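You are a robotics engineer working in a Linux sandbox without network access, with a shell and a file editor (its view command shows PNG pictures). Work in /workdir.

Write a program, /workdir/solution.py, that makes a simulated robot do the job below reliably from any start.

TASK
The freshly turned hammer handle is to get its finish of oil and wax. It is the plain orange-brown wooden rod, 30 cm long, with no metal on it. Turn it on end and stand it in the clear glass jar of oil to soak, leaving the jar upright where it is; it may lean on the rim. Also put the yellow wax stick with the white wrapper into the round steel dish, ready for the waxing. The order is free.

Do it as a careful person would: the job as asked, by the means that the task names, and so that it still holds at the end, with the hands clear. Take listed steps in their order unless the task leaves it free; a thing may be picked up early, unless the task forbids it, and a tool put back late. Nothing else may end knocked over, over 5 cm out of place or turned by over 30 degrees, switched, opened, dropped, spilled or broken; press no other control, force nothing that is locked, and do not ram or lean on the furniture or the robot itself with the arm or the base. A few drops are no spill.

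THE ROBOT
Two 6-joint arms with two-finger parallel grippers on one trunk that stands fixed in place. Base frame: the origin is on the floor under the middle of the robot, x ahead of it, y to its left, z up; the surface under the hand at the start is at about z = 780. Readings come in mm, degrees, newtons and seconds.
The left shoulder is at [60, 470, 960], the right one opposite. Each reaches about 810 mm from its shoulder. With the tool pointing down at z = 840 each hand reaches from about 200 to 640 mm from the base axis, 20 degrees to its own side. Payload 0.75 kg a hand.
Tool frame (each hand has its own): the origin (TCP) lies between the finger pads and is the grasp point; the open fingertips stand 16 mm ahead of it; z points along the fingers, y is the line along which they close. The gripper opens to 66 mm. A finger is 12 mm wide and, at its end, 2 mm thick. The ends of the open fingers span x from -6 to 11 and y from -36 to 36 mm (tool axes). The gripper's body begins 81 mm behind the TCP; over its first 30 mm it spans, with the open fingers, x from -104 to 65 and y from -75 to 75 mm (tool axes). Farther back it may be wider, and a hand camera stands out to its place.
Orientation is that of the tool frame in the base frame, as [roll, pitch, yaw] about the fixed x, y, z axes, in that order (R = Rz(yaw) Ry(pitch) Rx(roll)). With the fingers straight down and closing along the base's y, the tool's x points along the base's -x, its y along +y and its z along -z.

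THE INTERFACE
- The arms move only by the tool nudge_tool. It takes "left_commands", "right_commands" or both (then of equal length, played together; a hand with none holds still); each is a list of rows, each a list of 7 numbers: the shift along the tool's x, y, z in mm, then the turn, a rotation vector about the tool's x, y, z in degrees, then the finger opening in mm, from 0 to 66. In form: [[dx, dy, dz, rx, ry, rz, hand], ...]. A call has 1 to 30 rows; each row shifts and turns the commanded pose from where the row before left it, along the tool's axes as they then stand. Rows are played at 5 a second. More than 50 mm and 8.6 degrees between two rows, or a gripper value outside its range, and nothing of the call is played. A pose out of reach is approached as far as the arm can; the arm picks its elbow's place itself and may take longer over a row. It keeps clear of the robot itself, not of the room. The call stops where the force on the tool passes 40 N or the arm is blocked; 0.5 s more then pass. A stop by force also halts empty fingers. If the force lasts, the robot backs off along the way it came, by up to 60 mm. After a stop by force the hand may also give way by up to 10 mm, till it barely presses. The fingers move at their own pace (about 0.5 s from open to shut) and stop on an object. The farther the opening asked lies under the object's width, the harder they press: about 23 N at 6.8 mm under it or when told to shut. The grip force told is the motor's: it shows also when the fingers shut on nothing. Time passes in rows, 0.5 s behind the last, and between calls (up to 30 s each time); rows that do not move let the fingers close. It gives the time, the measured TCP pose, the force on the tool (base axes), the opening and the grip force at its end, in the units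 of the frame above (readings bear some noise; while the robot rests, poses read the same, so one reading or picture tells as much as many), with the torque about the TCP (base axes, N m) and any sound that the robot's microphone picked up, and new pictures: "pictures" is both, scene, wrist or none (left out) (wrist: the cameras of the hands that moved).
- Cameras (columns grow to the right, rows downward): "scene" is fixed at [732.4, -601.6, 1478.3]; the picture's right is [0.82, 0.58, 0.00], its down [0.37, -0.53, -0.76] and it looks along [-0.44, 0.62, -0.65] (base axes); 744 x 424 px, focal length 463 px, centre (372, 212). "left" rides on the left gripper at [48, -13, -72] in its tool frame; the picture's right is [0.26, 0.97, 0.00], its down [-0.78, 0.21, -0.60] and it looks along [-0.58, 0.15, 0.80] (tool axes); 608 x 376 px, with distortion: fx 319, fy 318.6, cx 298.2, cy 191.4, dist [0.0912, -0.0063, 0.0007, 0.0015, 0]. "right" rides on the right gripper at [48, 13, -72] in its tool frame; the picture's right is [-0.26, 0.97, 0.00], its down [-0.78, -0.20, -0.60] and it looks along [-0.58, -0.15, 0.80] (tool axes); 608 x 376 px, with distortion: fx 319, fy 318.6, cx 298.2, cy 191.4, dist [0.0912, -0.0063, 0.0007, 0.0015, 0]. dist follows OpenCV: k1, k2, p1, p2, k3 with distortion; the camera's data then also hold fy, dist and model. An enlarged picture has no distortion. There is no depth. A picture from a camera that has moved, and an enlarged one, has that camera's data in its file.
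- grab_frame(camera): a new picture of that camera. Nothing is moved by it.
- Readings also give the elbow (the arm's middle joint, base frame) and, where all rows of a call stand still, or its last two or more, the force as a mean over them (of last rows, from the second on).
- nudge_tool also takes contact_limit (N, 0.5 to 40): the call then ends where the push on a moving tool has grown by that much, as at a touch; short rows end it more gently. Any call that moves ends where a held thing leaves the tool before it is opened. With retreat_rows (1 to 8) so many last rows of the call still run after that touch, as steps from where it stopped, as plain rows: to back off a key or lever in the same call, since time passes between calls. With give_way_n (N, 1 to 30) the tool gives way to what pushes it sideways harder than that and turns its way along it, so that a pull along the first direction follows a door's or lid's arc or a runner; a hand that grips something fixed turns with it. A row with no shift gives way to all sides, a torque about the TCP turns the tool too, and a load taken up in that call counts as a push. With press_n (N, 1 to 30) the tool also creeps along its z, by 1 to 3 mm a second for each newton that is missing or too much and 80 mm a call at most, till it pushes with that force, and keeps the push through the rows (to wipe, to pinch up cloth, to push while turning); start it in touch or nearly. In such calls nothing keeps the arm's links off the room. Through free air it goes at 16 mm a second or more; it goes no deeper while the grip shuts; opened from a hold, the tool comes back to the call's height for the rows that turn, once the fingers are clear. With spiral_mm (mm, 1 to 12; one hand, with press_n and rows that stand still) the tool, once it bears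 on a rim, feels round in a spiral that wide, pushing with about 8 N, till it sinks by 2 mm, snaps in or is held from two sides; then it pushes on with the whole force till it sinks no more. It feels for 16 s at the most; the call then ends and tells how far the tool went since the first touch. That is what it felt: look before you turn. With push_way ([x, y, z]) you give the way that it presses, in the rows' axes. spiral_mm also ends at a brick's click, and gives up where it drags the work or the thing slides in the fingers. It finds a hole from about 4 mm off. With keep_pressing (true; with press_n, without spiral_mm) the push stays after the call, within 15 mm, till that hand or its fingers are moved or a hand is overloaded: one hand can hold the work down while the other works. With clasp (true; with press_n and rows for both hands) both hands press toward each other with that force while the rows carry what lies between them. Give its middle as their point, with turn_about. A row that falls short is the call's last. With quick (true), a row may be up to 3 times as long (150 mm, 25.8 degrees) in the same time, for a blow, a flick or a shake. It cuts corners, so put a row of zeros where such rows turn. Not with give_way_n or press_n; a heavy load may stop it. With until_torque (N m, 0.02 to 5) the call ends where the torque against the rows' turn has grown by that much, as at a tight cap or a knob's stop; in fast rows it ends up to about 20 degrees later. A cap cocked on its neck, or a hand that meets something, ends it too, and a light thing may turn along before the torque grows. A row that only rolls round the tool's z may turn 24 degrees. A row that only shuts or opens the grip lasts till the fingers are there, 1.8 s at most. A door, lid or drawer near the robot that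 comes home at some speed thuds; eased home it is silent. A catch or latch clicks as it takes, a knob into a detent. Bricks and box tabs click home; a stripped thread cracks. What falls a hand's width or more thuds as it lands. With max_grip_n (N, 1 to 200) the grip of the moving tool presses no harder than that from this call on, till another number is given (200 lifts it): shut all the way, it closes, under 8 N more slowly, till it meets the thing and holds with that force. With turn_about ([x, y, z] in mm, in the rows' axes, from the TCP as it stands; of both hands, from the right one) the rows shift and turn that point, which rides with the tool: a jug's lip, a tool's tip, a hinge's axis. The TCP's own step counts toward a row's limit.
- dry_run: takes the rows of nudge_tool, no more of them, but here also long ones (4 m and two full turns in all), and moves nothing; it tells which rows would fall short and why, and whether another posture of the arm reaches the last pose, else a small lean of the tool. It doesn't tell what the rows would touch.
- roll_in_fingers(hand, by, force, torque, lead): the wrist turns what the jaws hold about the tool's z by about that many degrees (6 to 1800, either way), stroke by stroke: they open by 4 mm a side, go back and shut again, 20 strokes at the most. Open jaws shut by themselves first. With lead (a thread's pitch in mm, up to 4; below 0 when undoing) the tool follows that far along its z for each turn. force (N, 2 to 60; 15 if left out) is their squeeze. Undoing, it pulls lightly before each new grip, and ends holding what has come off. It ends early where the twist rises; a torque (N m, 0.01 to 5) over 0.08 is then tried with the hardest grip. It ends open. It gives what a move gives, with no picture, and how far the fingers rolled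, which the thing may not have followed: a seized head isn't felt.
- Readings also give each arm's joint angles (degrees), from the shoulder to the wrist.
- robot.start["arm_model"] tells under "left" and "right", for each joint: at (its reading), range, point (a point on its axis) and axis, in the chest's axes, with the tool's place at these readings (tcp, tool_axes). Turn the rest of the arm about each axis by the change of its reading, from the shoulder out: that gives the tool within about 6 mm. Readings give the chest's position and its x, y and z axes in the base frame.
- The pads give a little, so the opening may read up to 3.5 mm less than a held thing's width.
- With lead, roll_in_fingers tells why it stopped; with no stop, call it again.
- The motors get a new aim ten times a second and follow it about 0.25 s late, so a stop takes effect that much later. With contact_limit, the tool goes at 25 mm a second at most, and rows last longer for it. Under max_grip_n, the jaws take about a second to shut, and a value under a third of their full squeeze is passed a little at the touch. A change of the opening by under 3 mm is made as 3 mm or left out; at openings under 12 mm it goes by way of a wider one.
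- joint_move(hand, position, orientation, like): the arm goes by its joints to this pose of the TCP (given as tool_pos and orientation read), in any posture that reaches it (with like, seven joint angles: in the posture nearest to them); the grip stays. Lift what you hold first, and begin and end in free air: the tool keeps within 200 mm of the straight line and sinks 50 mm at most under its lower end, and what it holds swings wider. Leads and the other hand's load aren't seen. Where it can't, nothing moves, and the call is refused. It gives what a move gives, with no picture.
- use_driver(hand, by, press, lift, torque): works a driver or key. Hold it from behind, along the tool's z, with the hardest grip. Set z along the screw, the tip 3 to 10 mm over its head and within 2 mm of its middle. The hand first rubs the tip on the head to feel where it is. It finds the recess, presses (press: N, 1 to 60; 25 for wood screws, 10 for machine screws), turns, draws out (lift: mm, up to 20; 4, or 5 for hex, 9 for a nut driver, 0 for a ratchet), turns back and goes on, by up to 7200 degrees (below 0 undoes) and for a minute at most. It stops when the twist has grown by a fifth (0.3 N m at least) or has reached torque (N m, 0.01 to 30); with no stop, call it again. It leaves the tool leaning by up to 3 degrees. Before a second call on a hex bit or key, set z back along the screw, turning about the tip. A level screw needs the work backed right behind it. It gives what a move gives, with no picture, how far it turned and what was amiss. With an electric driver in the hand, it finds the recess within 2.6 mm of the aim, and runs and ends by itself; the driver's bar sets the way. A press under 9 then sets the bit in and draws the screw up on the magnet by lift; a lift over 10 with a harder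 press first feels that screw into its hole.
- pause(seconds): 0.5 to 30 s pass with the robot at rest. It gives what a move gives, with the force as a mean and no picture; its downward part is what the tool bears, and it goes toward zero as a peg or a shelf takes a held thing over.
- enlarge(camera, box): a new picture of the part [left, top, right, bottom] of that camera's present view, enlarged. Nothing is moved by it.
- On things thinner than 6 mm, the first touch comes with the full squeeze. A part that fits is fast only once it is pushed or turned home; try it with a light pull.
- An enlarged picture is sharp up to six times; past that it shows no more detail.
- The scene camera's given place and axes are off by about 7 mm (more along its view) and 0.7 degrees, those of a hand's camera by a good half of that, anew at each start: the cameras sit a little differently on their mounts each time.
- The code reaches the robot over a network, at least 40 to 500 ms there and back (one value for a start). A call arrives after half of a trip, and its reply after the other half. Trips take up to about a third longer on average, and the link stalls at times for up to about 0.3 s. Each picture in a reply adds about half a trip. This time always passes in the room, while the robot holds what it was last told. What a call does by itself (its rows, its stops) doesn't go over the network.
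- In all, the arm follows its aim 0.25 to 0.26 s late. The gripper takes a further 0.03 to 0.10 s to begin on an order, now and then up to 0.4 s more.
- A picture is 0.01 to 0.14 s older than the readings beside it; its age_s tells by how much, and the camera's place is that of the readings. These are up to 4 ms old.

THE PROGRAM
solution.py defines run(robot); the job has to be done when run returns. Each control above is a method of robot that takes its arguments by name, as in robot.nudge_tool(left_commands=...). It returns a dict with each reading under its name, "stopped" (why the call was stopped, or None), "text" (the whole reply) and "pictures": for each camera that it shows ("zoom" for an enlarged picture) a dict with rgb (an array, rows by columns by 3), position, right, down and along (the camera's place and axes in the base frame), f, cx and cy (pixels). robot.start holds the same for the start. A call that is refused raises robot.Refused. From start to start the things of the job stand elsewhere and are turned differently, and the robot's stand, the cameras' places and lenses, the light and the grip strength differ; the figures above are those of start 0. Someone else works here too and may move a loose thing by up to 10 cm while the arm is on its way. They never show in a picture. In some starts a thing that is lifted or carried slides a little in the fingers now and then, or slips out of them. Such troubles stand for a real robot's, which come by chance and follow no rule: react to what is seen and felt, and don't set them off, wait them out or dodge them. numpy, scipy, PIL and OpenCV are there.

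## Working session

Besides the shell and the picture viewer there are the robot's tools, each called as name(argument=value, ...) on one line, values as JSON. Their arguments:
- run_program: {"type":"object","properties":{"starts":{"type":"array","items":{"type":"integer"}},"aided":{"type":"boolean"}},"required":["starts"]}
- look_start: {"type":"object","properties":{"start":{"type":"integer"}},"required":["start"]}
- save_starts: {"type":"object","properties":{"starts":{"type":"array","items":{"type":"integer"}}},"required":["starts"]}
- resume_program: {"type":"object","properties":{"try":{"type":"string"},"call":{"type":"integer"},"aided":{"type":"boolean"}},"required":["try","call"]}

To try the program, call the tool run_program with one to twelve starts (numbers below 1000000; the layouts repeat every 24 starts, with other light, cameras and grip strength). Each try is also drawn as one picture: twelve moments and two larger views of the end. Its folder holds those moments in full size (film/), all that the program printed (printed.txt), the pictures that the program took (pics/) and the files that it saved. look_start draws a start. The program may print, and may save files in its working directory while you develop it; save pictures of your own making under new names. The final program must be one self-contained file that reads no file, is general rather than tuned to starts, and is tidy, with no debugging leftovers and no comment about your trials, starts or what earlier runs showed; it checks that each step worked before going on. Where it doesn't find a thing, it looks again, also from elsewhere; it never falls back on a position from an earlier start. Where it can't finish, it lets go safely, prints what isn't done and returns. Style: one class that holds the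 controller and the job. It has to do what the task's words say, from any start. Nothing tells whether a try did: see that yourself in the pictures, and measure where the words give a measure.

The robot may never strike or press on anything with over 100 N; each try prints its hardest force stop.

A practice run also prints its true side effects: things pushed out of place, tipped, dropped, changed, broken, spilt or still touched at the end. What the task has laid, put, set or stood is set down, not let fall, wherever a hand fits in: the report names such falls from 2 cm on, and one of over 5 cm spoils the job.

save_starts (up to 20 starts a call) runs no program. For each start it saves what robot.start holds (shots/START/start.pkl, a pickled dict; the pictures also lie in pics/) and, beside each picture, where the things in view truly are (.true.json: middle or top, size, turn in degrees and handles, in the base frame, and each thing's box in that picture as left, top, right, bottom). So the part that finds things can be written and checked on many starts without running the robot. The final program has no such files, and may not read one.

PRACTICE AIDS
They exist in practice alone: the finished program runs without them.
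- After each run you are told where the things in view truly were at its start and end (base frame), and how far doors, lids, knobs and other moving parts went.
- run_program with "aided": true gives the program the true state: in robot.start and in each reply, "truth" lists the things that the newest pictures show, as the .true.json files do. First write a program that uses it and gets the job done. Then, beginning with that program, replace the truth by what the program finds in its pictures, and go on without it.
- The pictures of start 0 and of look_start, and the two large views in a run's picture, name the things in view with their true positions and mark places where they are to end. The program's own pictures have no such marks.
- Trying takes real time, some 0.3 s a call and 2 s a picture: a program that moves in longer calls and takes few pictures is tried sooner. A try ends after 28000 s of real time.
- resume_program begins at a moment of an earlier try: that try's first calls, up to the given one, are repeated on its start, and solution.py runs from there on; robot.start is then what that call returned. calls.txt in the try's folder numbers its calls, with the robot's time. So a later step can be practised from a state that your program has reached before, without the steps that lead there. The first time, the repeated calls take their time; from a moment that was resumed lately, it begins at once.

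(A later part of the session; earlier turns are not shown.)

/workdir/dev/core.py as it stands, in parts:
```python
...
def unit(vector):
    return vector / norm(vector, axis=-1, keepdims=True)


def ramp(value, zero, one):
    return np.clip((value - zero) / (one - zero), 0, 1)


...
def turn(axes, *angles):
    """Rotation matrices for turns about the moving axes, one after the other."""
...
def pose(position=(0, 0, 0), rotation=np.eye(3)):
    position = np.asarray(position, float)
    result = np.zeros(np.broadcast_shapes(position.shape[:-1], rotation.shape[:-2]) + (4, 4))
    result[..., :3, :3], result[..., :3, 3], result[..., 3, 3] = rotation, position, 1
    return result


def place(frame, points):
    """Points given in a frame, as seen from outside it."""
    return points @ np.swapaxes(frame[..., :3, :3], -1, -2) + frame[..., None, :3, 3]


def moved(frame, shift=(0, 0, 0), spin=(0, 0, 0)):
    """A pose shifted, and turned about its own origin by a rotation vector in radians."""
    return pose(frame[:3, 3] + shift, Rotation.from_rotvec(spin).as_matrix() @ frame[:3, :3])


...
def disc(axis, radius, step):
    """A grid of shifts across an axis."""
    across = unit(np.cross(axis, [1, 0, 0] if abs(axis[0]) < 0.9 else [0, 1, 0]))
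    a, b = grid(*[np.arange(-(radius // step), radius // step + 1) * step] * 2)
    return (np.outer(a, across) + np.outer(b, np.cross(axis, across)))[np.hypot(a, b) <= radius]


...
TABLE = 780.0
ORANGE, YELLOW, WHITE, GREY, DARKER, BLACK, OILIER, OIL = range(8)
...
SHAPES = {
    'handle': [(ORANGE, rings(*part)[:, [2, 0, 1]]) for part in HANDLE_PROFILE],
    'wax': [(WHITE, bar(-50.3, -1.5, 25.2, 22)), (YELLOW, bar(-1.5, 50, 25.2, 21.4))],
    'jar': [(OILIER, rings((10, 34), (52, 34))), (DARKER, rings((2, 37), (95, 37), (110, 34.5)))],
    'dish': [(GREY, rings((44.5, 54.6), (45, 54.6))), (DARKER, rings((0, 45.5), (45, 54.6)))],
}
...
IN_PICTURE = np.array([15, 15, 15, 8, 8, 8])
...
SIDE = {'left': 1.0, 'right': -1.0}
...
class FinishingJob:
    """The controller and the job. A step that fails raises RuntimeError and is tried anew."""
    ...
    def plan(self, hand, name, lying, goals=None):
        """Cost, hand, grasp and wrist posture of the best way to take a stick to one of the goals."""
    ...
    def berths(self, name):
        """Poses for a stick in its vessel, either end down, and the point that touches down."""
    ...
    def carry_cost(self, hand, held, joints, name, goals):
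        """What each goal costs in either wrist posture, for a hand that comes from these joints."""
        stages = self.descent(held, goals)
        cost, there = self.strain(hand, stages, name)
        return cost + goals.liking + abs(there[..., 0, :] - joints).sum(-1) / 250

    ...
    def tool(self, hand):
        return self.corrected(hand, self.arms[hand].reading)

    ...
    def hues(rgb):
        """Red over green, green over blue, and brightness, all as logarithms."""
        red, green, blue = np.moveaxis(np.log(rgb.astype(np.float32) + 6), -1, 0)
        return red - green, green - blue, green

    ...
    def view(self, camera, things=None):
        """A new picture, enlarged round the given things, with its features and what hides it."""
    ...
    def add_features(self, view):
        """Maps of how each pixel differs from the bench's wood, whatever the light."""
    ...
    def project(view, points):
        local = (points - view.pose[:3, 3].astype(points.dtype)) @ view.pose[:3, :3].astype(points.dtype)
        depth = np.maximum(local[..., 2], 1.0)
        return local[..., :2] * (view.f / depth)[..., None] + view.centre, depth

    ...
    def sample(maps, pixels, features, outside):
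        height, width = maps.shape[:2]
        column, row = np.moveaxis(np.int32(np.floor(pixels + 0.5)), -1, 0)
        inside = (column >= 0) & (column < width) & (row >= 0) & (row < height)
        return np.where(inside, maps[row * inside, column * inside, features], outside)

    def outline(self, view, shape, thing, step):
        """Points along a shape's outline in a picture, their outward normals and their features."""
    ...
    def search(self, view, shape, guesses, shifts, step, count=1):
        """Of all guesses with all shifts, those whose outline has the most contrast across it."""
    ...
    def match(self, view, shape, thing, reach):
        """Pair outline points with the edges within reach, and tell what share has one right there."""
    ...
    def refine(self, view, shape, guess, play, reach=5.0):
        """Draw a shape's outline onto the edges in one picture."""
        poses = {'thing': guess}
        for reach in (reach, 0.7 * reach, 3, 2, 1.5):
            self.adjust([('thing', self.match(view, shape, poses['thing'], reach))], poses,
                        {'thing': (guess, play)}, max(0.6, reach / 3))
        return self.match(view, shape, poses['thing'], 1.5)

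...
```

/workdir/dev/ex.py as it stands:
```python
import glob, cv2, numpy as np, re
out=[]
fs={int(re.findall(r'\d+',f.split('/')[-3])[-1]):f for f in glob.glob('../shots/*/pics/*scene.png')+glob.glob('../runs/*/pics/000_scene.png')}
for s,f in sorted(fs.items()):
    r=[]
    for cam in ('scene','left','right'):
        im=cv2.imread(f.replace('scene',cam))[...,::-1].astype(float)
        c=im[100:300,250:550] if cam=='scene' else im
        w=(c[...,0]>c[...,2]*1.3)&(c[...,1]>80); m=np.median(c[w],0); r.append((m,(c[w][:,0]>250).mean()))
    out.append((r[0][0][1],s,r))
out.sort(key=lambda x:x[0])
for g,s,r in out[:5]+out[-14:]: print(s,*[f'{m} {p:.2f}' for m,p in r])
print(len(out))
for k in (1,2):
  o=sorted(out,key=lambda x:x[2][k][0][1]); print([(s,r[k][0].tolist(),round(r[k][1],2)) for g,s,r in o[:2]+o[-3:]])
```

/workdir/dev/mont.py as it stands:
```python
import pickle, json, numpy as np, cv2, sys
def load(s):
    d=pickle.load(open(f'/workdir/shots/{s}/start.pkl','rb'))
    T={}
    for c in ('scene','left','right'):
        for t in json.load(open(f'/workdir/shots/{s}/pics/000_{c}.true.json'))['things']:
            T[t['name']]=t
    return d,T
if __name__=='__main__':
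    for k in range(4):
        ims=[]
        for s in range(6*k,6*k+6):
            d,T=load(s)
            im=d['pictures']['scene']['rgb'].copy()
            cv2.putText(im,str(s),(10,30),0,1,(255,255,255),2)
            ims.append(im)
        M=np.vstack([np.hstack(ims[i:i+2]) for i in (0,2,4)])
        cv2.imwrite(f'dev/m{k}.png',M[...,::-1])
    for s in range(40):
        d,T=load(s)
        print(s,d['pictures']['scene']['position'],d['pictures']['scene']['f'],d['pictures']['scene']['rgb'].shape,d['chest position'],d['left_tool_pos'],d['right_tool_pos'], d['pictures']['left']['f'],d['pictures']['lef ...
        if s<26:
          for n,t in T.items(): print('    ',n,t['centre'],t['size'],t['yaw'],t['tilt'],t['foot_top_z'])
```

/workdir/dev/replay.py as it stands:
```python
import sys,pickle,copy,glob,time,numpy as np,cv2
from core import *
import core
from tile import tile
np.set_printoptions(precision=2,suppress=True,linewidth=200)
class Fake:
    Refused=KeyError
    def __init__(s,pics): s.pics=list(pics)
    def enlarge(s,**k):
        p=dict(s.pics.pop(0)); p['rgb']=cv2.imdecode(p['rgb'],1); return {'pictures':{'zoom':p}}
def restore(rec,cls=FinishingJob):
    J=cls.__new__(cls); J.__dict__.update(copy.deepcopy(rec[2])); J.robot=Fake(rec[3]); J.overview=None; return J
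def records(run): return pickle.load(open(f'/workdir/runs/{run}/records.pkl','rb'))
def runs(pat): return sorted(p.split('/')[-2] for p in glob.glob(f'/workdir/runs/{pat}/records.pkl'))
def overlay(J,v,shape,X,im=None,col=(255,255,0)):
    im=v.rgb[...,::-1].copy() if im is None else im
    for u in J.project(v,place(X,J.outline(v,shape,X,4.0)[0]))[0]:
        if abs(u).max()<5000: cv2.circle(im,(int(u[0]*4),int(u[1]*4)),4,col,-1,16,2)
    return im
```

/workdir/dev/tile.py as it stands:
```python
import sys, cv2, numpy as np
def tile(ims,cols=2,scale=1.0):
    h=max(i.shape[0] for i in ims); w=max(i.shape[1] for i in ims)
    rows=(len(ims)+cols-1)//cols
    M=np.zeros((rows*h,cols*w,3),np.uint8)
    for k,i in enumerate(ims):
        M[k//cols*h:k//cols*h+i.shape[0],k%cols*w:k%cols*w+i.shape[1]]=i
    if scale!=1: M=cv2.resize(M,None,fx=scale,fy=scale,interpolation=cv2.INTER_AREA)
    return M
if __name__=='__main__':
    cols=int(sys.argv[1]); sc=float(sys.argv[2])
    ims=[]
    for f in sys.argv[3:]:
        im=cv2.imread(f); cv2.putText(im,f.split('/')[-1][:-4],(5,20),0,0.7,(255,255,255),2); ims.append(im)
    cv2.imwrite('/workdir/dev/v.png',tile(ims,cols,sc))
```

```bash
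cd /workdir/dev; cat tplan.py | head -30; cat > t12.py <<'EOF'
from replay import *
R=records('012_start90'); J=restore(R[11])
for n,t in J.things.items(): print(n,t[:3,3],t[:3,0],J.doubt[n])
b=J.berths('wax')
print(J.load.held)
for h in SIDE: print(h,J.arms[h].shift, J.carry_cost(h,J.load.held,J.arms[h].joints,'wax',b).min())
for h in SIDE:
  for xy in ((500,-80),(420,40),(400,100),(340,60)):
    print(h,xy,[round(J.plan(h,'wax',pose([*xy,791],turn('Z',a)),b)[0],1) for a in (0,60,120)])
EOF
OMP_NUM_THREADS=1 python3 t12.py; cd ../runs; grep -h "steel oil dish" ../shots/18/pics/*scene.true.json | head -2; python3 -c "
import json,glob
for s in (18,66):
  for t in json.load(open(glob.glob(f'/workdir/shots/{s}/pics/*scene.true.json')[0]))[:4]: print(s,t['name'],t.get('centre'))"
```

```text
import sys,time,numpy as np
from mont import load
from core import *
np.set_printoptions(precision=0,suppress=True,linewidth=200)
NAMES={'handle':'hammer handle','wax':'wax stick','jar':'jar of finishing oil','dish':'steel oil dish'}
def truepose(T,n):
    t=T[NAMES[n]]; return pose([t['centre'][0],t['centre'][1],TABLE+(STICKS[n].rest if n in STICKS else 0)],turn('Z',t['yaw'] if n=='wax' else 90))
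def job(s):
    d,T=load(s); J=FinishingJob(SimpleNamespace(start=d,Refused=KeyError))
    for n in NAMES: J.things[n]=truepose(T,n)
    for h in SIDE:
        J.arms[h].joints=J.solve(h,pose([250,380*SIDE[h],1100],turn('ZY',-25*SIDE[h],180)))[0][0]
    return J
def describe(g):
    a=Rotation.from_matrix(g[:3,:3]); z=g[:3,2]
    return f'at {g[0,3]:4.0f} tilt {np.degrees(np.arcsin(z[0])):3.0f} lean {np.degrees(np.arctan2(z[1],-z[2])):3.0f} x{np.sign(g[0,0]):2.0f}'
if __name__=='__main__':
  for s in range(24):
    J=job(s); o=f'{s:2d}'; t=time.time()
    for n in STICKS:
        P=[J.plan(h,n,J.things[n],J.berths(n)) for h in SIDE]; c,h,g,f=min(P,key=lambda p:p[0])
        B=J.berths(n); q=J.solve(h,J.things[n]@g)[0][f]; cc=J.carry_cost(h,inv(g),q,n,B); ff,i=np.unravel_index(cc.argmin(),cc.shape); Tt=B.poses[i]@g
        o+=f' | {n[0]} {min(c,99):4.1f} {h[0]} {describe(g)} f{f}{ff} end{np.sign(B.feet[i,0]):2.0f} down {np.degrees(np.arcsin(-Tt[2,2])):3.0f}'
    print(o,f'{time.time()-t:.1f}s')
dish [453.05 215.67 780.  ] [1. 0. 0.] 1.5
wax [502.7  -68.62 842.27] [ 0.86  0.51 -0.02] 1.5
jar [581.51  75.56 780.05] [ 1.   -0.01  0.  ] 25
handle [ 391.   -120.92  796.38] [-0.03  1.    0.  ] 25
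[[-0.94  0.   -0.35  7.7 ]
 [ 0.    1.    0.   -0.  ]
 [ 0.35  0.   -0.94 12.48]
 [ 0.    0.    0.    1.  ]]
left [ -2.59 -10.53  -0.36] 0.9730744190326794
right [-2.35 -2.99 -2.  ] 2748.2338446775416
left (500, -80) [np.float64(53452.5), np.float64(20109.8), np.float64(54512.9)]
left (420, 40) [np.float64(6.7), np.float64(2.9), np.float64(11.2)]
left (400, 100) [np.float64(0.8), np.float64(0.7), np.float64(1.6)]
left (340, 60) [np.float64(0.8), np.float64(1.3), np.float64(1.4)]
right (500, -80) [np.float64(596.3), np.float64(516.3), np.float64(516.6)]
right (420, 40) [np.float64(1468.5), np.float64(559.4), np.float64(706.7)]
right (400, 100) [np.float64(318.5), np.float64(662.1), np.float64(327.8)]
right (340, 60) [np.float64(302.2), np.float64(318.2), np.float64(319.0)]
{"time_s": 0.0, "things": [{"name": "hammer handle", "centre": [393.0, -120.0, 796.0], "size": [34.0, 34.0, 300.0], "yaw": 0.0, "tilt": 90, "foot_top_z": [774.0, 818.0], "box": [194, 264, 381, 346]}, {"name": "jar of finishing oil", "centre": [584.0, 78.0, 835.0], "size": [74.0, 74.0, 110.0], "yaw": 26.0, "tilt": 0, "foot_top_z": [780.0, 890.0], "box": [442, 282, 504, 372]}, {"name": "wax stick", "centre": [506.0, -69.0, 791.0], "size": [100.0, 25.0, 22.0], "yaw": 29.0, "tilt": 0, "foot_top_z": [780.0, 802.0], "box": [321, 320, 387, 371]}, {"name": "steel oil dish", "centre": [457.0, 219.0, 803.0], "size": [110.0, 107.0, 46.0], "yaw": 103.0, "tilt": 0, "foot_top_z": [780.0, 826.0], "box": [464, 225, 532, 284]}, {"name": "centre punch", "centre": [517.0, -178.0, 786.0], "size": [116.0, 12.0, 12.0], "yaw": -86.0, "tilt": 23, "foot_top_z": [778.0, 794.0], "box": [245, 360, 324, 402]}, {"name": "caliper leg", "centre": [596.0, -162.0, 784.0], "handles": [[565.0, -230.0, 784.0]], "moves": "turns", "axis": [0.0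, 0.0, -1.0], "pivot": [620.0, -100.0, 780.0], "now": 0.0, "shut_open": [0.0, 45.0], "box": [256, 413, 379, 424]}]}Traceback (most recent call last):
  File "<string>", line 4, in <module>
    for t in json.load(open(glob.glob(f'/workdir/shots/{s}/pics/*scene.true.json')[0]))[:4]: print(s,t['name'],t.get('centre'))
             ~~~~~~~~~~~~~~~~~~~~~~~~~~~~~~~~~~~~~~~~~~~~~~~~~~~~~~~~~~~~~~~~~~~~~~~~~~^^^^
KeyError: slice(None, 4, None)
```

save_starts(starts=[200,201,202,203,204,205,206,207,208,209,210,211,212,213,214,215,216,217,218,219])

```text
shots/200: start.pkl, pics/000_scene.true.json, pics/000_right.true.json, pics/000_left.true.json
shots/201: start.pkl, pics/000_scene.true.json, pics/000_right.true.json, pics/000_left.true.json
shots/202: start.pkl, pics/000_scene.true.json, pics/000_right.true.json, pics/000_left.true.json
shots/203: start.pkl, pics/000_scene.true.json, pics/000_right.true.json, pics/000_left.true.json
shots/204: start.pkl, pics/000_scene.true.json, pics/000_right.true.json, pics/000_left.true.json
shots/205: start.pkl, pics/000_scene.true.json, pics/000_right.true.json, pics/000_left.true.json
shots/206: start.pkl, pics/000_scene.true.json, pics/000_right.true.json, pics/000_left.true.json
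shots/207: start.pkl, pics/000_scene.true.json, pics/000_right.true.json, pics/000_left.true.json
shots/208: start.pkl, pics/000_scene.true.json, pics/000_right.true.json, pics/000_left.true.json
shots/209: start.pkl, pics/000_scene.true.json, pics/000_right.true.json, pics/000_left.true.json
shots/210: start.pkl, pics/000_scene.true.json, pics/000_right.true.json, pics/000_left.true.json
shots/211: start.pkl, pics/000_scene.true.json, pics/000_right.true.json, pics/000_left.true.json
shots/212: start.pkl, pics/000_scene.true.json, pics/000_right.true.json, pics/000_left.true.json
shots/213: start.pkl, pics/000_scene.true.json, pics/000_right.true.json, pics/000_left.true.json
shots/214: start.pkl, pics/000_scene.true.json, pics/000_right.true.json, pics/000_left.true.json
shots/215: start.pkl, pics/000_scene.true.json, pics/000_right.true.json, pics/000_left.true.json
shots/216: start.pkl, pics/000_scene.true.json, pics/000_right.true.json, pics/000_left.true.json
shots/217: start.pkl, pics/000_scene.true.json, pics/000_right.true.json, pics/000_left.true.json
shots/218: start.pkl, pics/000_scene.true.json, pics/000_right.true.json, pics/000_left.true.json
shots/219: start.pkl, pics/000_scene.true.json, pics/000_right.true.json, pics/000_left.true.json
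```

save_starts(starts=[220,221,222,223,224,225,226,227,228,229,230,231,232,233,234,235,236,237,238,239])

```text
shots/220: start.pkl, pics/000_scene.true.json, pics/000_right.true.json, pics/000_left.true.json
shots/221: start.pkl, pics/000_scene.true.json, pics/000_right.true.json, pics/000_left.true.json
shots/222: start.pkl, pics/000_scene.true.json, pics/000_right.true.json, pics/000_left.true.json
shots/223: start.pkl, pics/000_scene.true.json, pics/000_right.true.json, pics/000_left.true.json
shots/224: start.pkl, pics/000_scene.true.json, pics/000_right.true.json, pics/000_left.true.json
shots/225: start.pkl, pics/000_scene.true.json, pics/000_right.true.json, pics/000_left.true.json
shots/226: start.pkl, pics/000_scene.true.json, pics/000_right.true.json, pics/000_left.true.json
shots/227: start.pkl, pics/000_scene.true.json, pics/000_right.true.json, pics/000_left.true.json
shots/228: start.pkl, pics/000_scene.true.json, pics/000_right.true.json, pics/000_left.true.json
shots/229: start.pkl, pics/000_scene.true.json, pics/000_right.true.json, pics/000_left.true.json
shots/230: start.pkl, pics/000_scene.true.json, pics/000_right.true.json, pics/000_left.true.json
shots/231: start.pkl, pics/000_scene.true.json, pics/000_right.true.json, pics/000_left.true.json
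shots/232: start.pkl, pics/000_scene.true.json, pics/000_right.true.json, pics/000_left.true.json
shots/233: start.pkl, pics/000_scene.true.json, pics/000_right.true.json, pics/000_left.true.json
shots/234: start.pkl, pics/000_scene.true.json, pics/000_right.true.json, pics/000_left.true.json
shots/235: start.pkl, pics/000_scene.true.json, pics/000_right.true.json, pics/000_left.true.json
shots/236: start.pkl, pics/000_scene.true.json, pics/000_right.true.json, pics/000_left.true.json
shots/237: start.pkl, pics/000_scene.true.json, pics/000_right.true.json, pics/000_left.true.json
shots/238: start.pkl, pics/000_scene.true.json, pics/000_right.true.json, pics/000_left.true.json
shots/239: start.pkl, pics/000_scene.true.json, pics/000_right.true.json, pics/000_left.true.json
```

save_starts(starts=[240,241,242,243,244,245,246,247,248,249,250,251,252,253,254,255,256,257,258,259])

```text
shots/240: start.pkl, pics/000_scene.true.json, pics/000_right.true.json, pics/000_left.true.json
shots/241: start.pkl, pics/000_scene.true.json, pics/000_right.true.json, pics/000_left.true.json
shots/242: start.pkl, pics/000_scene.true.json, pics/000_right.true.json, pics/000_left.true.json
shots/243: start.pkl, pics/000_scene.true.json, pics/000_right.true.json, pics/000_left.true.json
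shots/244: start.pkl, pics/000_scene.true.json, pics/000_right.true.json, pics/000_left.true.json
shots/245: start.pkl, pics/000_scene.true.json, pics/000_right.true.json, pics/000_left.true.json
shots/246: start.pkl, pics/000_scene.true.json, pics/000_right.true.json, pics/000_left.true.json
shots/247: start.pkl, pics/000_scene.true.json, pics/000_right.true.json, pics/000_left.true.json
shots/248: start.pkl, pics/000_scene.true.json, pics/000_right.true.json, pics/000_left.true.json
shots/249: start.pkl, pics/000_scene.true.json, pics/000_right.true.json, pics/000_left.true.json
shots/250: start.pkl, pics/000_scene.true.json, pics/000_right.true.json, pics/000_left.true.json
shots/251: start.pkl, pics/000_scene.true.json, pics/000_right.true.json, pics/000_left.true.json
shots/252: start.pkl, pics/000_scene.true.json, pics/000_right.true.json, pics/000_left.true.json
shots/253: start.pkl, pics/000_scene.true.json, pics/000_right.true.json, pics/000_left.true.json
shots/254: start.pkl, pics/000_scene.true.json, pics/000_right.true.json, pics/000_left.true.json
shots/255: start.pkl, pics/000_scene.true.json, pics/000_right.true.json, pics/000_left.true.json
shots/256: start.pkl, pics/000_scene.true.json, pics/000_right.true.json, pics/000_left.true.json
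shots/257: start.pkl, pics/000_scene.true.json, pics/000_right.true.json, pics/000_left.true.json
shots/258: start.pkl, pics/000_scene.true.json, pics/000_right.true.json, pics/000_left.true.json
shots/259: start.pkl, pics/000_scene.true.json, pics/000_right.true.json, pics/000_left.true.json
```

save_starts(starts=[260,261,262,263,264,265,266,267,268,269,270,271,272,273,274,275,276,277,278,279])

```text
shots/260: start.pkl, pics/000_scene.true.json, pics/000_right.true.json, pics/000_left.true.json
shots/261: start.pkl, pics/000_scene.true.json, pics/000_right.true.json, pics/000_left.true.json
shots/262: start.pkl, pics/000_scene.true.json, pics/000_right.true.json, pics/000_left.true.json
shots/263: start.pkl, pics/000_scene.true.json, pics/000_right.true.json, pics/000_left.true.json
shots/264: start.pkl, pics/000_scene.true.json, pics/000_right.true.json, pics/000_left.true.json
shots/265: start.pkl, pics/000_scene.true.json, pics/000_right.true.json, pics/000_left.true.json
shots/266: start.pkl, pics/000_scene.true.json, pics/000_right.true.json, pics/000_left.true.json
shots/267: start.pkl, pics/000_scene.true.json, pics/000_right.true.json, pics/000_left.true.json
shots/268: start.pkl, pics/000_scene.true.json, pics/000_right.true.json, pics/000_left.true.json
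shots/269: start.pkl, pics/000_scene.true.json, pics/000_right.true.json, pics/000_left.true.json
shots/270: start.pkl, pics/000_scene.true.json, pics/000_right.true.json, pics/000_left.true.json
shots/271: start.pkl, pics/000_scene.true.json, pics/000_right.true.json, pics/000_left.true.json
shots/272: start.pkl, pics/000_scene.true.json, pics/000_right.true.json, pics/000_left.true.json
shots/273: start.pkl, pics/000_scene.true.json, pics/000_right.true.json, pics/000_left.true.json
shots/274: start.pkl, pics/000_scene.true.json, pics/000_right.true.json, pics/000_left.true.json
shots/275: start.pkl, pics/000_scene.true.json, pics/000_right.true.json, pics/000_left.true.json
shots/276: start.pkl, pics/000_scene.true.json, pics/000_right.true.json, pics/000_left.true.json
shots/277: start.pkl, pics/000_scene.true.json, pics/000_right.true.json, pics/000_left.true.json
shots/278: start.pkl, pics/000_scene.true.json, pics/000_right.true.json, pics/000_left.true.json
shots/279: start.pkl, pics/000_scene.true.json, pics/000_right.true.json, pics/000_left.true.json
```

save_starts(starts=[280,281,282,283,284,285,286,287,288,289,290,291,292,293,294,295,296,297,298,90])

```text
shots/280: start.pkl, pics/000_scene.true.json, pics/000_right.true.json, pics/000_left.true.json
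shots/281: start.pkl, pics/000_scene.true.json, pics/000_right.true.json, pics/000_left.true.json
shots/282: start.pkl, pics/000_scene.true.json, pics/000_right.true.json, pics/000_left.true.json
shots/283: start.pkl, pics/000_scene.true.json, pics/000_right.true.json, pics/000_left.true.json
shots/284: start.pkl, pics/000_scene.true.json, pics/000_right.true.json, pics/000_left.true.json
shots/285: start.pkl, pics/000_scene.true.json, pics/000_right.true.json, pics/000_left.true.json
shots/286: start.pkl, pics/000_scene.true.json, pics/000_right.true.json, pics/000_left.true.json
shots/287: start.pkl, pics/000_scene.true.json, pics/000_right.true.json, pics/000_left.true.json
shots/288: start.pkl, pics/000_scene.true.json, pics/000_right.true.json, pics/000_left.true.json
shots/289: start.pkl, pics/000_scene.true.json, pics/000_right.true.json, pics/000_left.true.json
shots/290: start.pkl, pics/000_scene.true.json, pics/000_right.true.json, pics/000_left.true.json
shots/291: start.pkl, pics/000_scene.true.json, pics/000_right.true.json, pics/000_left.true.json
shots/292: start.pkl, pics/000_scene.true.json, pics/000_right.true.json, pics/000_left.true.json
shots/293: start.pkl, pics/000_scene.true.json, pics/000_right.true.json, pics/000_left.true.json
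shots/294: start.pkl, pics/000_scene.true.json, pics/000_right.true.json, pics/000_left.true.json
shots/295: start.pkl, pics/000_scene.true.json, pics/000_right.true.json, pics/000_left.true.json
shots/296: start.pkl, pics/000_scene.true.json, pics/000_right.true.json, pics/000_left.true.json
shots/297: start.pkl, pics/000_scene.true.json, pics/000_right.true.json, pics/000_left.true.json
shots/298: start.pkl, pics/000_scene.true.json, pics/000_right.true.json, pics/000_left.true.json
shots/90: start.pkl, pics/000_scene.true.json, pics/000_right.true.json, pics/000_left.true.json
```

```bash
cd /workdir/dev; python3 ex.py; cat > t13.py <<'EOF'
from replay import *
# crops of the jar in the first scene zoom of each run
ims=[]
for r in runs('012*')+runs('011*'):
    for rec in records(r):
        if rec[0]=='look' and 'jar' in rec[1][0]:
            J=restore(rec); X=J.things['jar']
            for k,cam in enumerate(rec[1][1]):
                v=J.view(cam)
                px=J.project(v,place(X,SHAPES['jar'][1][1]))[0]; c=(px.min(0)+px.max(0))/2; h=np.ptp(px,axis=0).max()*0.75
                A=np.float32([[80/h,0,80-c[0]*80/h],[0,80/h,80-c[1]*80/h]])
                im=cv2.warpAffine(v.rgb[...,::-1],A,(160,160),flags=cv2.INTER_CUBIC); cv2.putText(im,r[9:],(2,14),0,0.5,(255,255,255),1); ims.append(im)
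            break
cv2.imwrite('v.png',tile(ims,10))
EOF
OMP_NUM_THREADS=1 python3 t13.py
```

```text
265 [108.  85.  49.] 0.00 [178. 138.  83.] 0.00 [199. 152.  90.] 0.00
296 [127. 107.  70.] 0.00 [127. 106.  70.] 0.00 [208. 150.  83.] 0.01
86 [148. 109.  65.] 0.00 [144. 122.  79.] 0.00 [173. 128.  74.] 0.00
256 [145. 110.  70.] 0.00 [152. 120.  72.] 0.00 [197. 149.  80.] 0.00
232 [140. 111.  74.] 0.00 [126. 100.  59.] 0.00 [207. 159.  96.] 0.01
69 [189. 165. 105.] 0.00 [179. 139.  84.] 0.00 [206. 175. 113.] 0.00
246 [206. 167. 103.] 0.00 [166. 138.  85.] 0.00 [217. 183. 117.] 0.01
243 [216. 168. 111.] 0.07 [181. 143.  86.] 0.00 [230. 180. 108.] 0.15
77 [213. 169. 103.] 0.01 [176. 150. 101.] 0.00 [207. 166. 103.] 0.00
16 [205. 170. 106.] 0.00 [179. 152.  96.] 0.00 [207. 168. 104.] 0.00
269 [210. 170. 105.] 0.01 [176. 142.  87.] 0.00 [208. 163. 101.] 0.00
24 [220. 171. 106.] 0.11 [180. 157. 100.] 0.01 [194. 152.  87.] 0.00
91 [215. 171. 105.] 0.00 [244. 204. 129.] 0.46 [233. 178. 106.] 0.22
23 [226. 172. 104.] 0.02 [177. 147.  93.] 0.00 [215. 166.  97.] 0.03
202 [222. 172. 107.] 0.01 [185. 146.  95.] 0.00 [208. 164.  99.] 0.00
263 [216. 172. 104.] 0.00 [157. 130.  82.] 0.00 [221. 170. 100.] 0.06
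234 [232. 180. 116.] 0.22 [193. 158.  99.] 0.00 [214. 169. 106.] 0.00
209 [242. 188. 116.] 0.34 [181. 143.  89.] 0.00 [225. 164.  96.] 0.07
90 [255. 231. 137.] 0.76 [193. 154.  89.] 0.00 [196. 153.  88.] 0.00
182
[(292, [125.0, 97.0, 64.0], np.float64(0.0)), (232, [126.0, 100.0, 59.0], np.float64(0.0)), (223, [201.0, 166.0, 101.0], np.float64(0.0)), (217, [220.0, 174.0, 105.0], np.float64(0.03)), (91, [244.0, 204.0, 129.0], np.float64(0.46))]
[(277, [160.0, 122.0, 71.0], np.float64(0.0)), (287, [154.0, 124.0, 74.0], np.float64(0.0)), (235, [232.0, 190.0, 118.0], np.float64(0.18)), (224, [247.0, 192.0, 117.0], np.float64(0.42)), (72, [253.0, 198.0, 115.0], np.float64(0.62))]
```

View /workdir/dev/v.png

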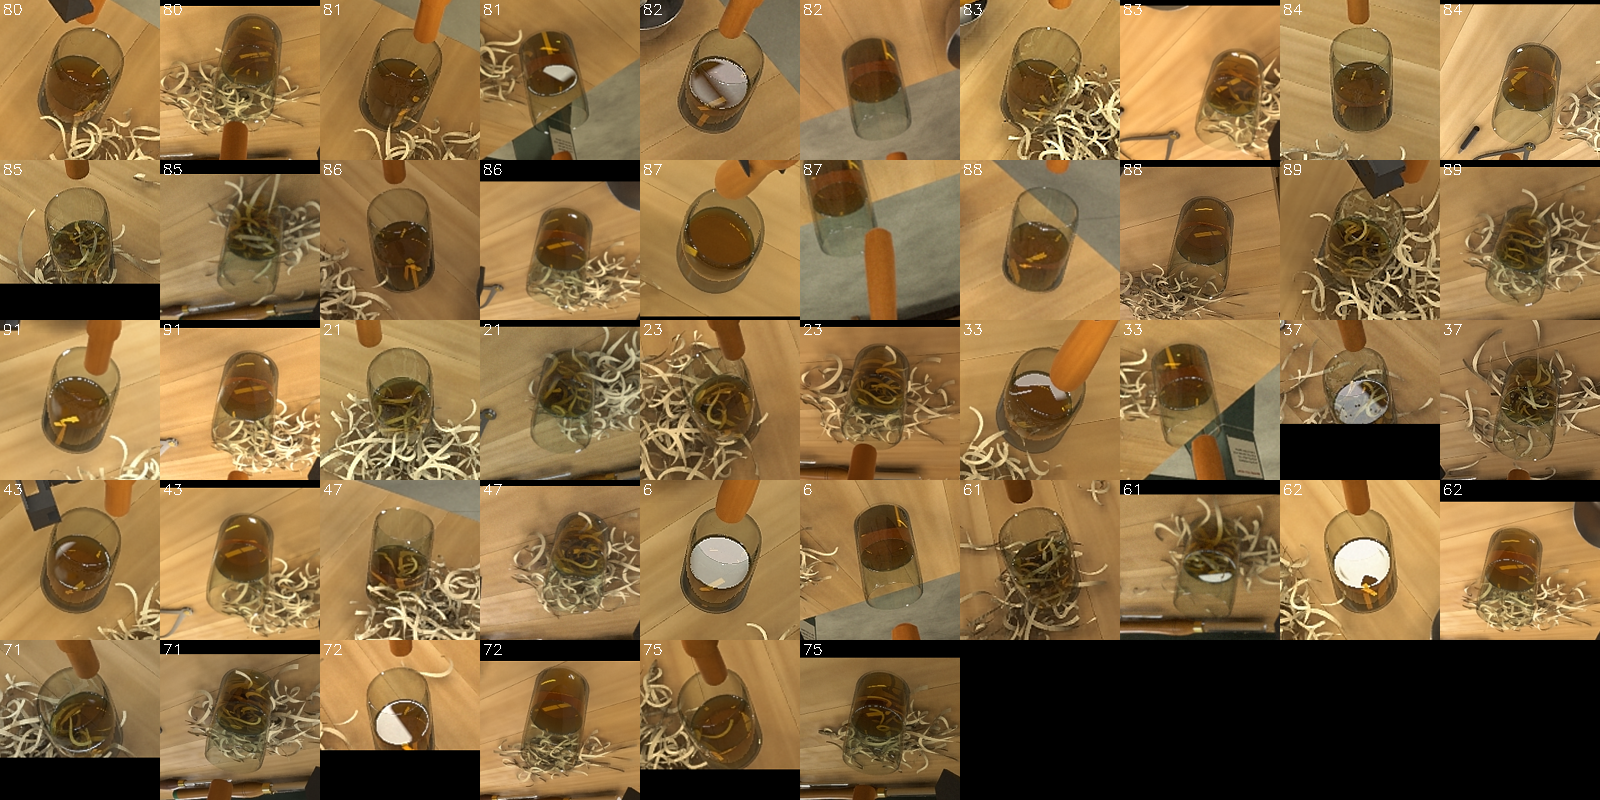

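```bash
cd /workdir/dev; cat > t14.py <<'EOF'
from replay import *
rows=[]
for r in ['012_start89','011_start61','011_start37','011_start23','012_start82']:
    for rec in records(r):
        if rec[0]=='look' and 'jar' in rec[1][0]:
            J=restore(rec); X=J.things['jar']
            for k,cam in enumerate(rec[1][1]):
                v=J.view(cam)
                px,d=J.project(v,place(X,SHAPES['jar'][1][1])); c=(px.min(0)+px.max(0))/2; h=np.ptp(px,axis=0).max()*0.9
                A=np.float32([[80/h,0,80-c[0]*80/h],[0,80/h,80-c[1]*80/h]])
                W=lambda im: cv2.warpAffine(im,A,(160,160),flags=cv2.INTER_LINEAR)
                G=lambda m,a,b: W(cv2.cvtColor(np.uint8(255*ramp(m,a,b)),cv2.COLOR_GRAY2BGR))
                red,yel,light=J.hues(v.rgb); wood=(abs(red-J.wood[cam][0])<.08)&(abs(yel-J.wood[cam][1])<.17)
                red,yel,light=(x-np.median(x[wood]) for x in (red,yel,light)); blue=light-yel
                w=int(7*v.f/d.mean())|1; K=cv2.getStructuringElement(cv2.MORPH_ELLIPSE,(w,w))
                cb=cv2.morphologyEx(np.minimum(blue,0.1),cv2.MORPH_CLOSE,K); cl=cv2.morphologyEx(np.minimum(light,0.1),cv2.MORPH_CLOSE,K)
                rows+= [W(v.rgb[...,::-1].copy()),G(-light,-.5,1.5),G(yel,-.3,1),G(-cb,-.3,1.7),G(-cl,-.3,1.2)]
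            break
cv2.imwrite('v.png',tile(rows,10))
EOF
OMP_NUM_THREADS=1 python3 t14.py
```

```text
(no output)
```

View /workdir/dev/v.png

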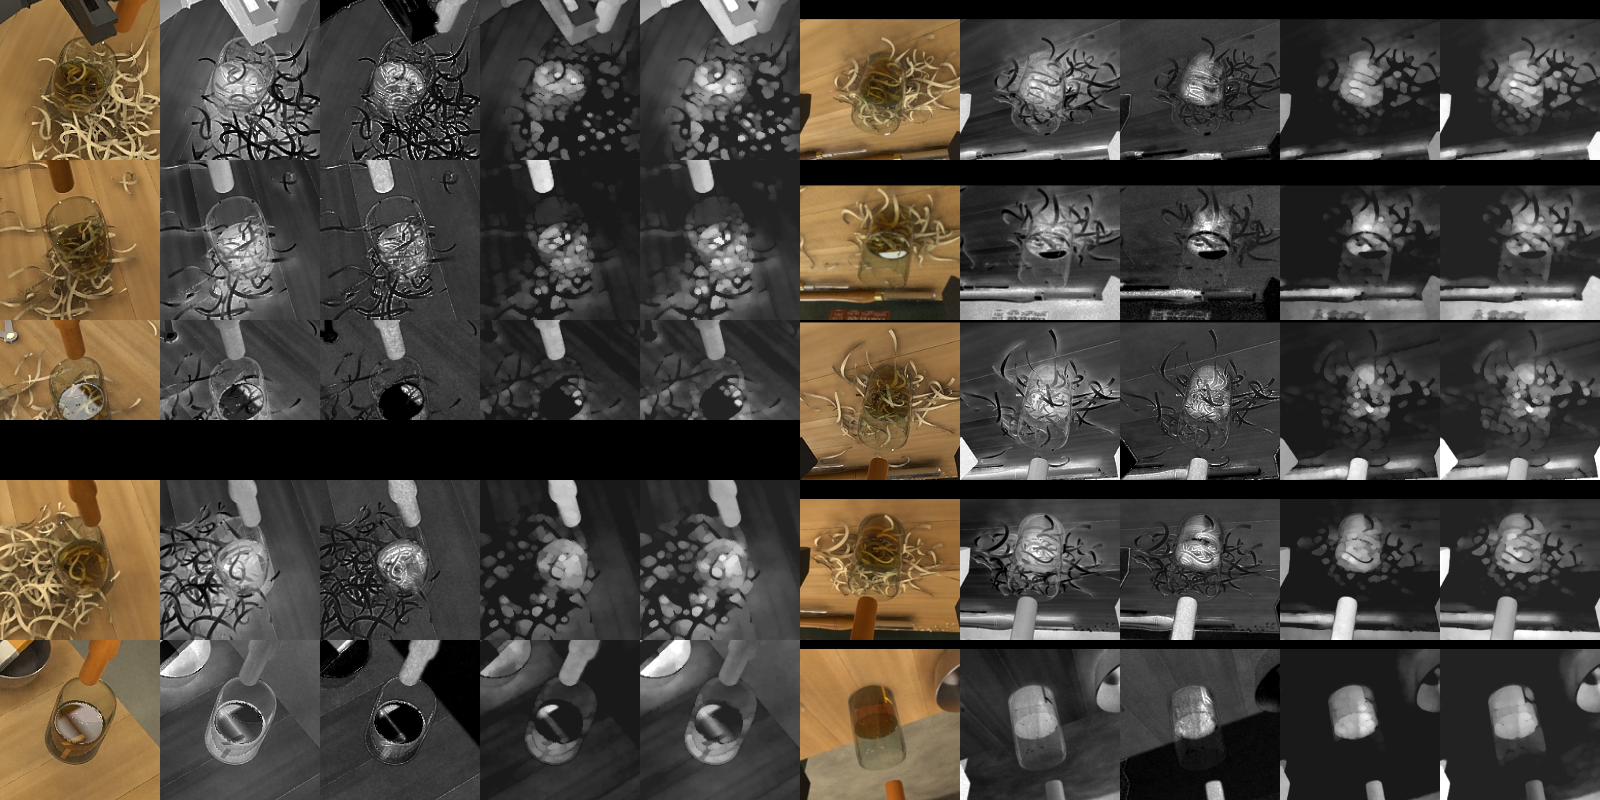

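```bash
cd /workdir/dev; cat > jb0.py <<'EOF'
# collect jar views with reference poses
from replay import *
from multiprocessing import Pool
def one(r):
    out=[]; R=records(r); ref=None
    for k,rec in enumerate(R):
        try: J=restore(rec)
        except Exception as e: continue
        if ref is None and 'jar' in J.things and J.doubt.get('jar',0)<5: ref=J.things['jar'].copy()
        if ref is None or rec[0] not in ('look','refresh') or not hasattr(J,'lens'): continue
        for j,p in enumerate(rec[3]):
            d={c:norm(np.array(p['position'])-(J.lens[c].pose if c=='scene' else J.tool(c)@J.arms[c].mount)[:3,3]) for c in J.lens}
            cam=min(d,key=d.get)
            if cam!='scene' and not (rec[0]=='look' and 'jar' in rec[1][0]): continue
            J.robot=Fake([p]); v=J.view(cam,{'jar':ref} if cam=='scene' else None)
            if cam=='scene':
                X=ref
                if J.match(v,SHAPES['jar'],X,1.5).seen<0.55: continue
            else:
                t=J.things['jar']; s=unit(t[:3,3]-v.pose[:3,3])
                g=J.search(v,SHAPES['jar'],[moved(t,spin=s*np.radians(a)) for a in np.linspace(-9,9,7)],disc(s,60,3.),3.)[0]
                X=J.refine(v,SHAPES['jar'],g,IN_PICTURE).pose
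            del v.maps, v.bare; v.rgb=p['rgb']
            out.append(dict(run=r,k=k,cam=cam,view=v,ref=X,wood=J.wood,method=rec[0]))
    return out
if __name__=='__main__':
    rs=[r for r in runs('008*')+runs('011*')+runs('012*') if r!='012_start90']
    with Pool(2) as p: D=sum(p.map(one,rs),[])
    pickle.dump(D,open('jar.pkl','wb')); print(len(D),sum(d['cam']=='scene' for d in D))
EOF
time OMP_NUM_THREADS=1 python3 jb0.py
```

```text
616 478
real	0m29.883s
user	0m43.800s
sys	0m7.410s
```

```bash
cd /workdir/dev; cat > jb1.py <<'EOF'
from replay import *
from multiprocessing import Pool
D=pickle.load(open('jar.pkl','rb'))
seen=set(); E=[]
for d in D:
    key=(d['run'],d['cam'],d['method'],d['k']//3)
    if key not in seen or d['run']=='012_start89': E.append(d)
    seen.add(key)
def feats(J,v,blur):
    sc=v.f/max(v.pose[2,3]-TABLE,200)*0.75
    rgb=cv2.GaussianBlur(v.rgb.astype(np.float32),(0,0),max(0.5,blur*sc))
    red,yel,light=J.hues(rgb); w=J.wood[v.camera]; wood=(abs(red-w[0])<.08)&(abs(yel-w[1])<.17)
    if wood.mean()<0.05: wood[:]=True
    red,yel,light=(x-np.median(x[wood]) for x in (red,yel,light))
    return red,yel,light
def scoremap(J,v,maps,shape,X,shifts,step,lo,inner=None):
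    scale=v.f/J.project(v,X[:3,3])[1]
    maps=cv2.GaussianBlur(maps,(0,0),max(.4,.35*step*scale)); maps[v.clear==0]=np.nan
    points,normals,features=J.outline(v,shape,X,6.0)
    pixels,depth=J.project(v,np.float32(place(X,points))+np.float32(shifts)[:,None])
    across=np.float32(normals)*(0.9*step*v.f/np.maximum(depth,30))[...,None]
    c=np.clip(J.sample(maps,pixels-across,features,np.nan)-J.sample(maps,pixels+across,features,np.nan),lo,1)
    return np.nansum(c,1)/np.maximum(np.isfinite(c).sum(1),0.6*len(points))
def one(d):
    J=FinishingJob.__new__(FinishingJob); J.wood=d['wood']; v=copy.copy(d['view']); v.rgb=cv2.imdecode(v.rgb,1); J.add_features(v)
    X=d['ref']; s=unit(X[:3,3]-v.pose[:3,3]); shifts=disc(s,60,3.); r=norm(shifts,axis=1)
    red,yel,light=feats(J,v,1.0)
    width=int(6*v.f/max(v.pose[2,3]-TABLE,200))|1
    r0,y0,l0=feats(J,v,0.0)
    sheen=cv2.morphologyEx(ramp(-r0-y0,.3,.55)*ramp(l0,-.7,-.4),cv2.MORPH_OPEN,np.ones((width,width)))
    amber=np.maximum(ramp(yel,0.0,0.35)*ramp(-light,0.1,0.45),sheen)
    lowblue=np.maximum(ramp(yel-light,0.3,1.2)*ramp(yel,-0.1,0.15),sheen)
    maps=np.dstack([v.maps,amber,lowblue,-4*light,-2.5*light]).astype(np.float32)
    oil,glass=SHAPES['jar'][0][1],SHAPES['jar'][1][1]
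    S={}
    def sm(parts,lo): return scoremap(J,v,maps,parts+[(DARKER,glass*[.01,.01,.01])],X,shifts,3.,lo)
    S['old']=sm([(OILIER,oil),(DARKER,glass)],-.4)
    S['oldsym']=sm([(OILIER,oil),(DARKER,glass)],-1)
    S['amber']=sm([(8,oil),(DARKER,glass)],-.4)
    S['ambersym']=sm([(8,oil),(DARKER,glass)],-1)
    S['lowblue']=sm([(9,oil),(DARKER,glass)],-.4)
    S['lowbluesym']=sm([(9,oil),(DARKER,glass)],-1)
    inner=np.vstack([oil.mean(0)+k*(oil-oil.mean(0)) for k in (.3,.55,.8)])
    px=J.project(v,np.float32(place(X,inner))+np.float32(shifts)[:,None])[0]
    m=maps.copy(); m[v.clear==0]=np.nan
    for nm,f in (('OIL',OIL),('am',8),('lb',9)):
        c=J.sample(m,px,f,np.nan); fill=np.nansum(c,1)/np.maximum(np.isfinite(c).sum(1),.6*len(inner))
        for b in ('old','oldsym','lowblue','amber'):
            S[b+'+'+nm]=S[b]+0.6*fill
            S[b+'*'+nm]=S[b]*ramp(fill,0,0.7)
    return {k:(x[r<7].max()-x[r>12].max(),r[x.argmax()],x[r<7].max()) for k,x in S.items()}
if __name__=='__main__':
    with Pool(2) as p: O=p.map(one,E)
    for k in O[0]:
        for cam in (True,False):
            a=np.array([o[k] for o,d in zip(O,E) if (d['cam']=='scene')==cam]); q=a[:,0]/a[:,2]
            print(f'{k:14s}' if cam else ' | ', len(a),'wrong',(a[:,1]>8).sum(),'off4',(a[:,1]>4.5).sum(),'margin',np.percentile(q,[1,5,15,50]),end='' if cam else '\n')
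    pickle.dump((O,[(d['run'],d['k'],d['cam']) for d in E]),open('jb.pkl','wb'))
EOF
time OMP_NUM_THREADS=1 python3 jb1.py
```

```text
old            296 wrong 21 off4 21 margin [-0.46 -0.15  0.19  0.29] |  92 wrong 10 off4 10 margin [nan nan nan nan]
oldsym         296 wrong 26 off4 26 margin [-0.6  -0.24  0.19  0.32] |  92 wrong 10 off4 10 margin [nan nan nan nan]
amber          296 wrong 16 off4 16 margin [-0.9  -0.01  0.22  0.34] |  92 wrong 15 off4 16 margin [nan nan nan nan]
ambersym       296 wrong 19 off4 19 margin [-1.05 -0.11  0.2   0.36] |  92 wrong 15 off4 15 margin [nan nan nan nan]
lowblue        296 wrong 16 off4 16 margin [-0.88 -0.02  0.24  0.36] |  92 wrong 15 off4 15 margin [nan nan nan nan]
lowbluesym     296 wrong 20 off4 20 margin [-1.02 -0.11  0.23  0.37] |  92 wrong 15 off4 15 margin [nan nan nan nan]
old+OIL        296 wrong 16 off4 18 margin [-0.31 -0.05  0.16  0.22] |  92 wrong 13 off4 13 margin [nan nan nan nan]
old*OIL        296 wrong 17 off4 19 margin [-0.57 -0.09  0.24  0.35] |  92 wrong 14 off4 14 margin [nan nan nan nan]
oldsym+OIL     296 wrong 22 off4 22 margin [-0.34 -0.07  0.16  0.23] |  92 wrong 12 off4 12 margin [nan nan nan nan]
oldsym*OIL     296 wrong 22 off4 22 margin [-0.63 -0.19  0.25  0.36] |  92 wrong 13 off4 13 margin [nan nan nan nan]
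lowblue+OIL    296 wrong 16 off4 17 margin [-0.48  0.04  0.16  0.23] |  92 wrong 14 off4 15 margin [nan nan nan nan]
lowblue*OIL    296 wrong 17 off4 18 margin [-1.02 -0.07  0.29  0.39] |  92 wrong 16 off4 17 margin [nan nan nan nan]
amber+OIL      296 wrong 15 off4 19 margin [-0.48  0.03  0.14  0.22] |  92 wrong 15 off4 17 margin [nan nan nan nan]
amber*OIL      296 wrong 17 off4 20 margin [-1.06 -0.07  0.27  0.38] |  92 wrong 16 off4 18 margin [nan nan nan nan]
old+am         296 wrong 18 off4 19 margin [-0.29 -0.08  0.13  0.23] |  92 wrong 12 off4 12 margin [nan nan nan nan]
old*am         296 wrong 18 off4 19 margin [-0.54 -0.19  0.22  0.35] |  92 wrong 16 off4 16 margin [nan nan nan nan]
oldsym+am      296 wrong 23 off4 23 margin [-0.38 -0.07  0.12  0.24] |  92 wrong 13 off4 13 margin [nan nan nan nan]
oldsym*am      296 wrong 25 off4 25 margin [-0.74 -0.19  0.21  0.38] |  92 wrong 15 off4 15 margin [nan nan nan nan]
lowblue+am     296 wrong 17 off4 17 margin [-0.43 -0.06  0.12  0.22] |  92 wrong 14 off4 15 margin [nan nan nan nan]
lowblue*am     296 wrong 19 off4 19 margin [-0.92 -0.15  0.24  0.38] |  92 wrong 13 off4 14 margin [nan nan nan nan]
amber+am       296 wrong 17 off4 17 margin [-0.44 -0.04  0.1   0.21] |  92 wrong 14 off4 15 margin [nan nan nan nan]
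amber*am       296 wrong 19 off4 19 margin [-1.06 -0.18  0.21  0.37] |  92 wrong 13 off4 15 margin [nan nan nan nan]
old+lb         296 wrong 16 off4 18 margin [-0.29 -0.09  0.15  0.23] |  92 wrong 12 off4 12 margin [nan nan nan nan]
old*lb         296 wrong 17 off4 19 margin [-0.46 -0.19  0.23  0.34] |  92 wrong 13 off4 13 margin [nan nan nan nan]
oldsym+lb      296 wrong 20 off4 21 margin [-0.32 -0.08  0.14  0.24] |  92 wrong 13 off4 13 margin [nan nan nan nan]
oldsym*lb      296 wrong 21 off4 21 margin [-0.64 -0.15  0.24  0.35] |  92 wrong 13 off4 13 margin [nan nan nan nan]
lowblue+lb     296 wrong 16 off4 16 margin [-0.43 -0.02  0.14  0.22] |  92 wrong 14 off4 15 margin [nan nan nan nan]
lowblue*lb     296 wrong 18 off4 18 margin [-0.89 -0.1   0.28  0.39] |  92 wrong 12 off4 13 margin [nan nan nan nan]
amber+lb       296 wrong 16 off4 17 margin [-0.43 -0.02  0.12  0.21] |  92 wrong 14 off4 15 margin [nan nan nan nan]
amber*lb       296 wrong 18 off4 18 margin [-0.91 -0.09  0.26  0.37] |  92 wrong 15 off4 17 margin [nan nan nan nan]/workdir/dev/jb1.py:56: RuntimeWarning: invalid value encountered in divide
  a=np.array([o[k] for o,d in zip(O,E) if (d['cam']=='scene')==cam]); q=a[:,0]/a[:,2]
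/workdir/dev/jb1.py:56: RuntimeWarning: divide by zero encountered in divide
  a=np.array([o[k] for o,d in zip(O,E) if (d['cam']=='scene')==cam]); q=a[:,0]/a[:,2]
numpy/lib/_function_base_impl.py:4673: RuntimeWarning: invalid value encountered in add
  lerp_interpolation = asanyarray(add(a, diff_b_a * t, out=out))

real	0m43.299s
user	1m20.346s
sys	0m3.040s
```

```bash
cd /workdir/dev; cat > jb2.py <<'EOF'
from jb1 import *
O,K=pickle.load(open('jb.pkl','rb')); ims=[]
J=FinishingJob.__new__(FinishingJob)
for o,d in zip(O,E):
    if o['old'][1]>8 or o['lowblue*lb'][1]>8:
        v=copy.copy(d['view']); v.rgb=cv2.imdecode(v.rgb,1); im=overlay(J,v,SHAPES['jar'],d['ref']); im[v.clear==0]//=2
        px=J.project(v,place(d['ref'],SHAPES['jar'][1][1]))[0]; c=(px.min(0)+px.max(0))/2; h=np.ptp(px,axis=0).max()*1.0
        A=np.float32([[80/h,0,80-c[0]*80/h],[0,80/h,80-c[1]*80/h]]); im=cv2.warpAffine(im,A,(160,160))
        cv2.putText(im,f"{d['run'][9:]} {d['k']} {d['cam'][0]} {o['old'][1]:.0f} {o['lowblue*lb'][1]:.0f}",(2,14),0,0.5,(255,255,255),1); ims.append(im)
cv2.imwrite('v.png',tile(ims,10))
EOF
OMP_NUM_THREADS=1 python3 jb2.py
```

```text
(no output)
```

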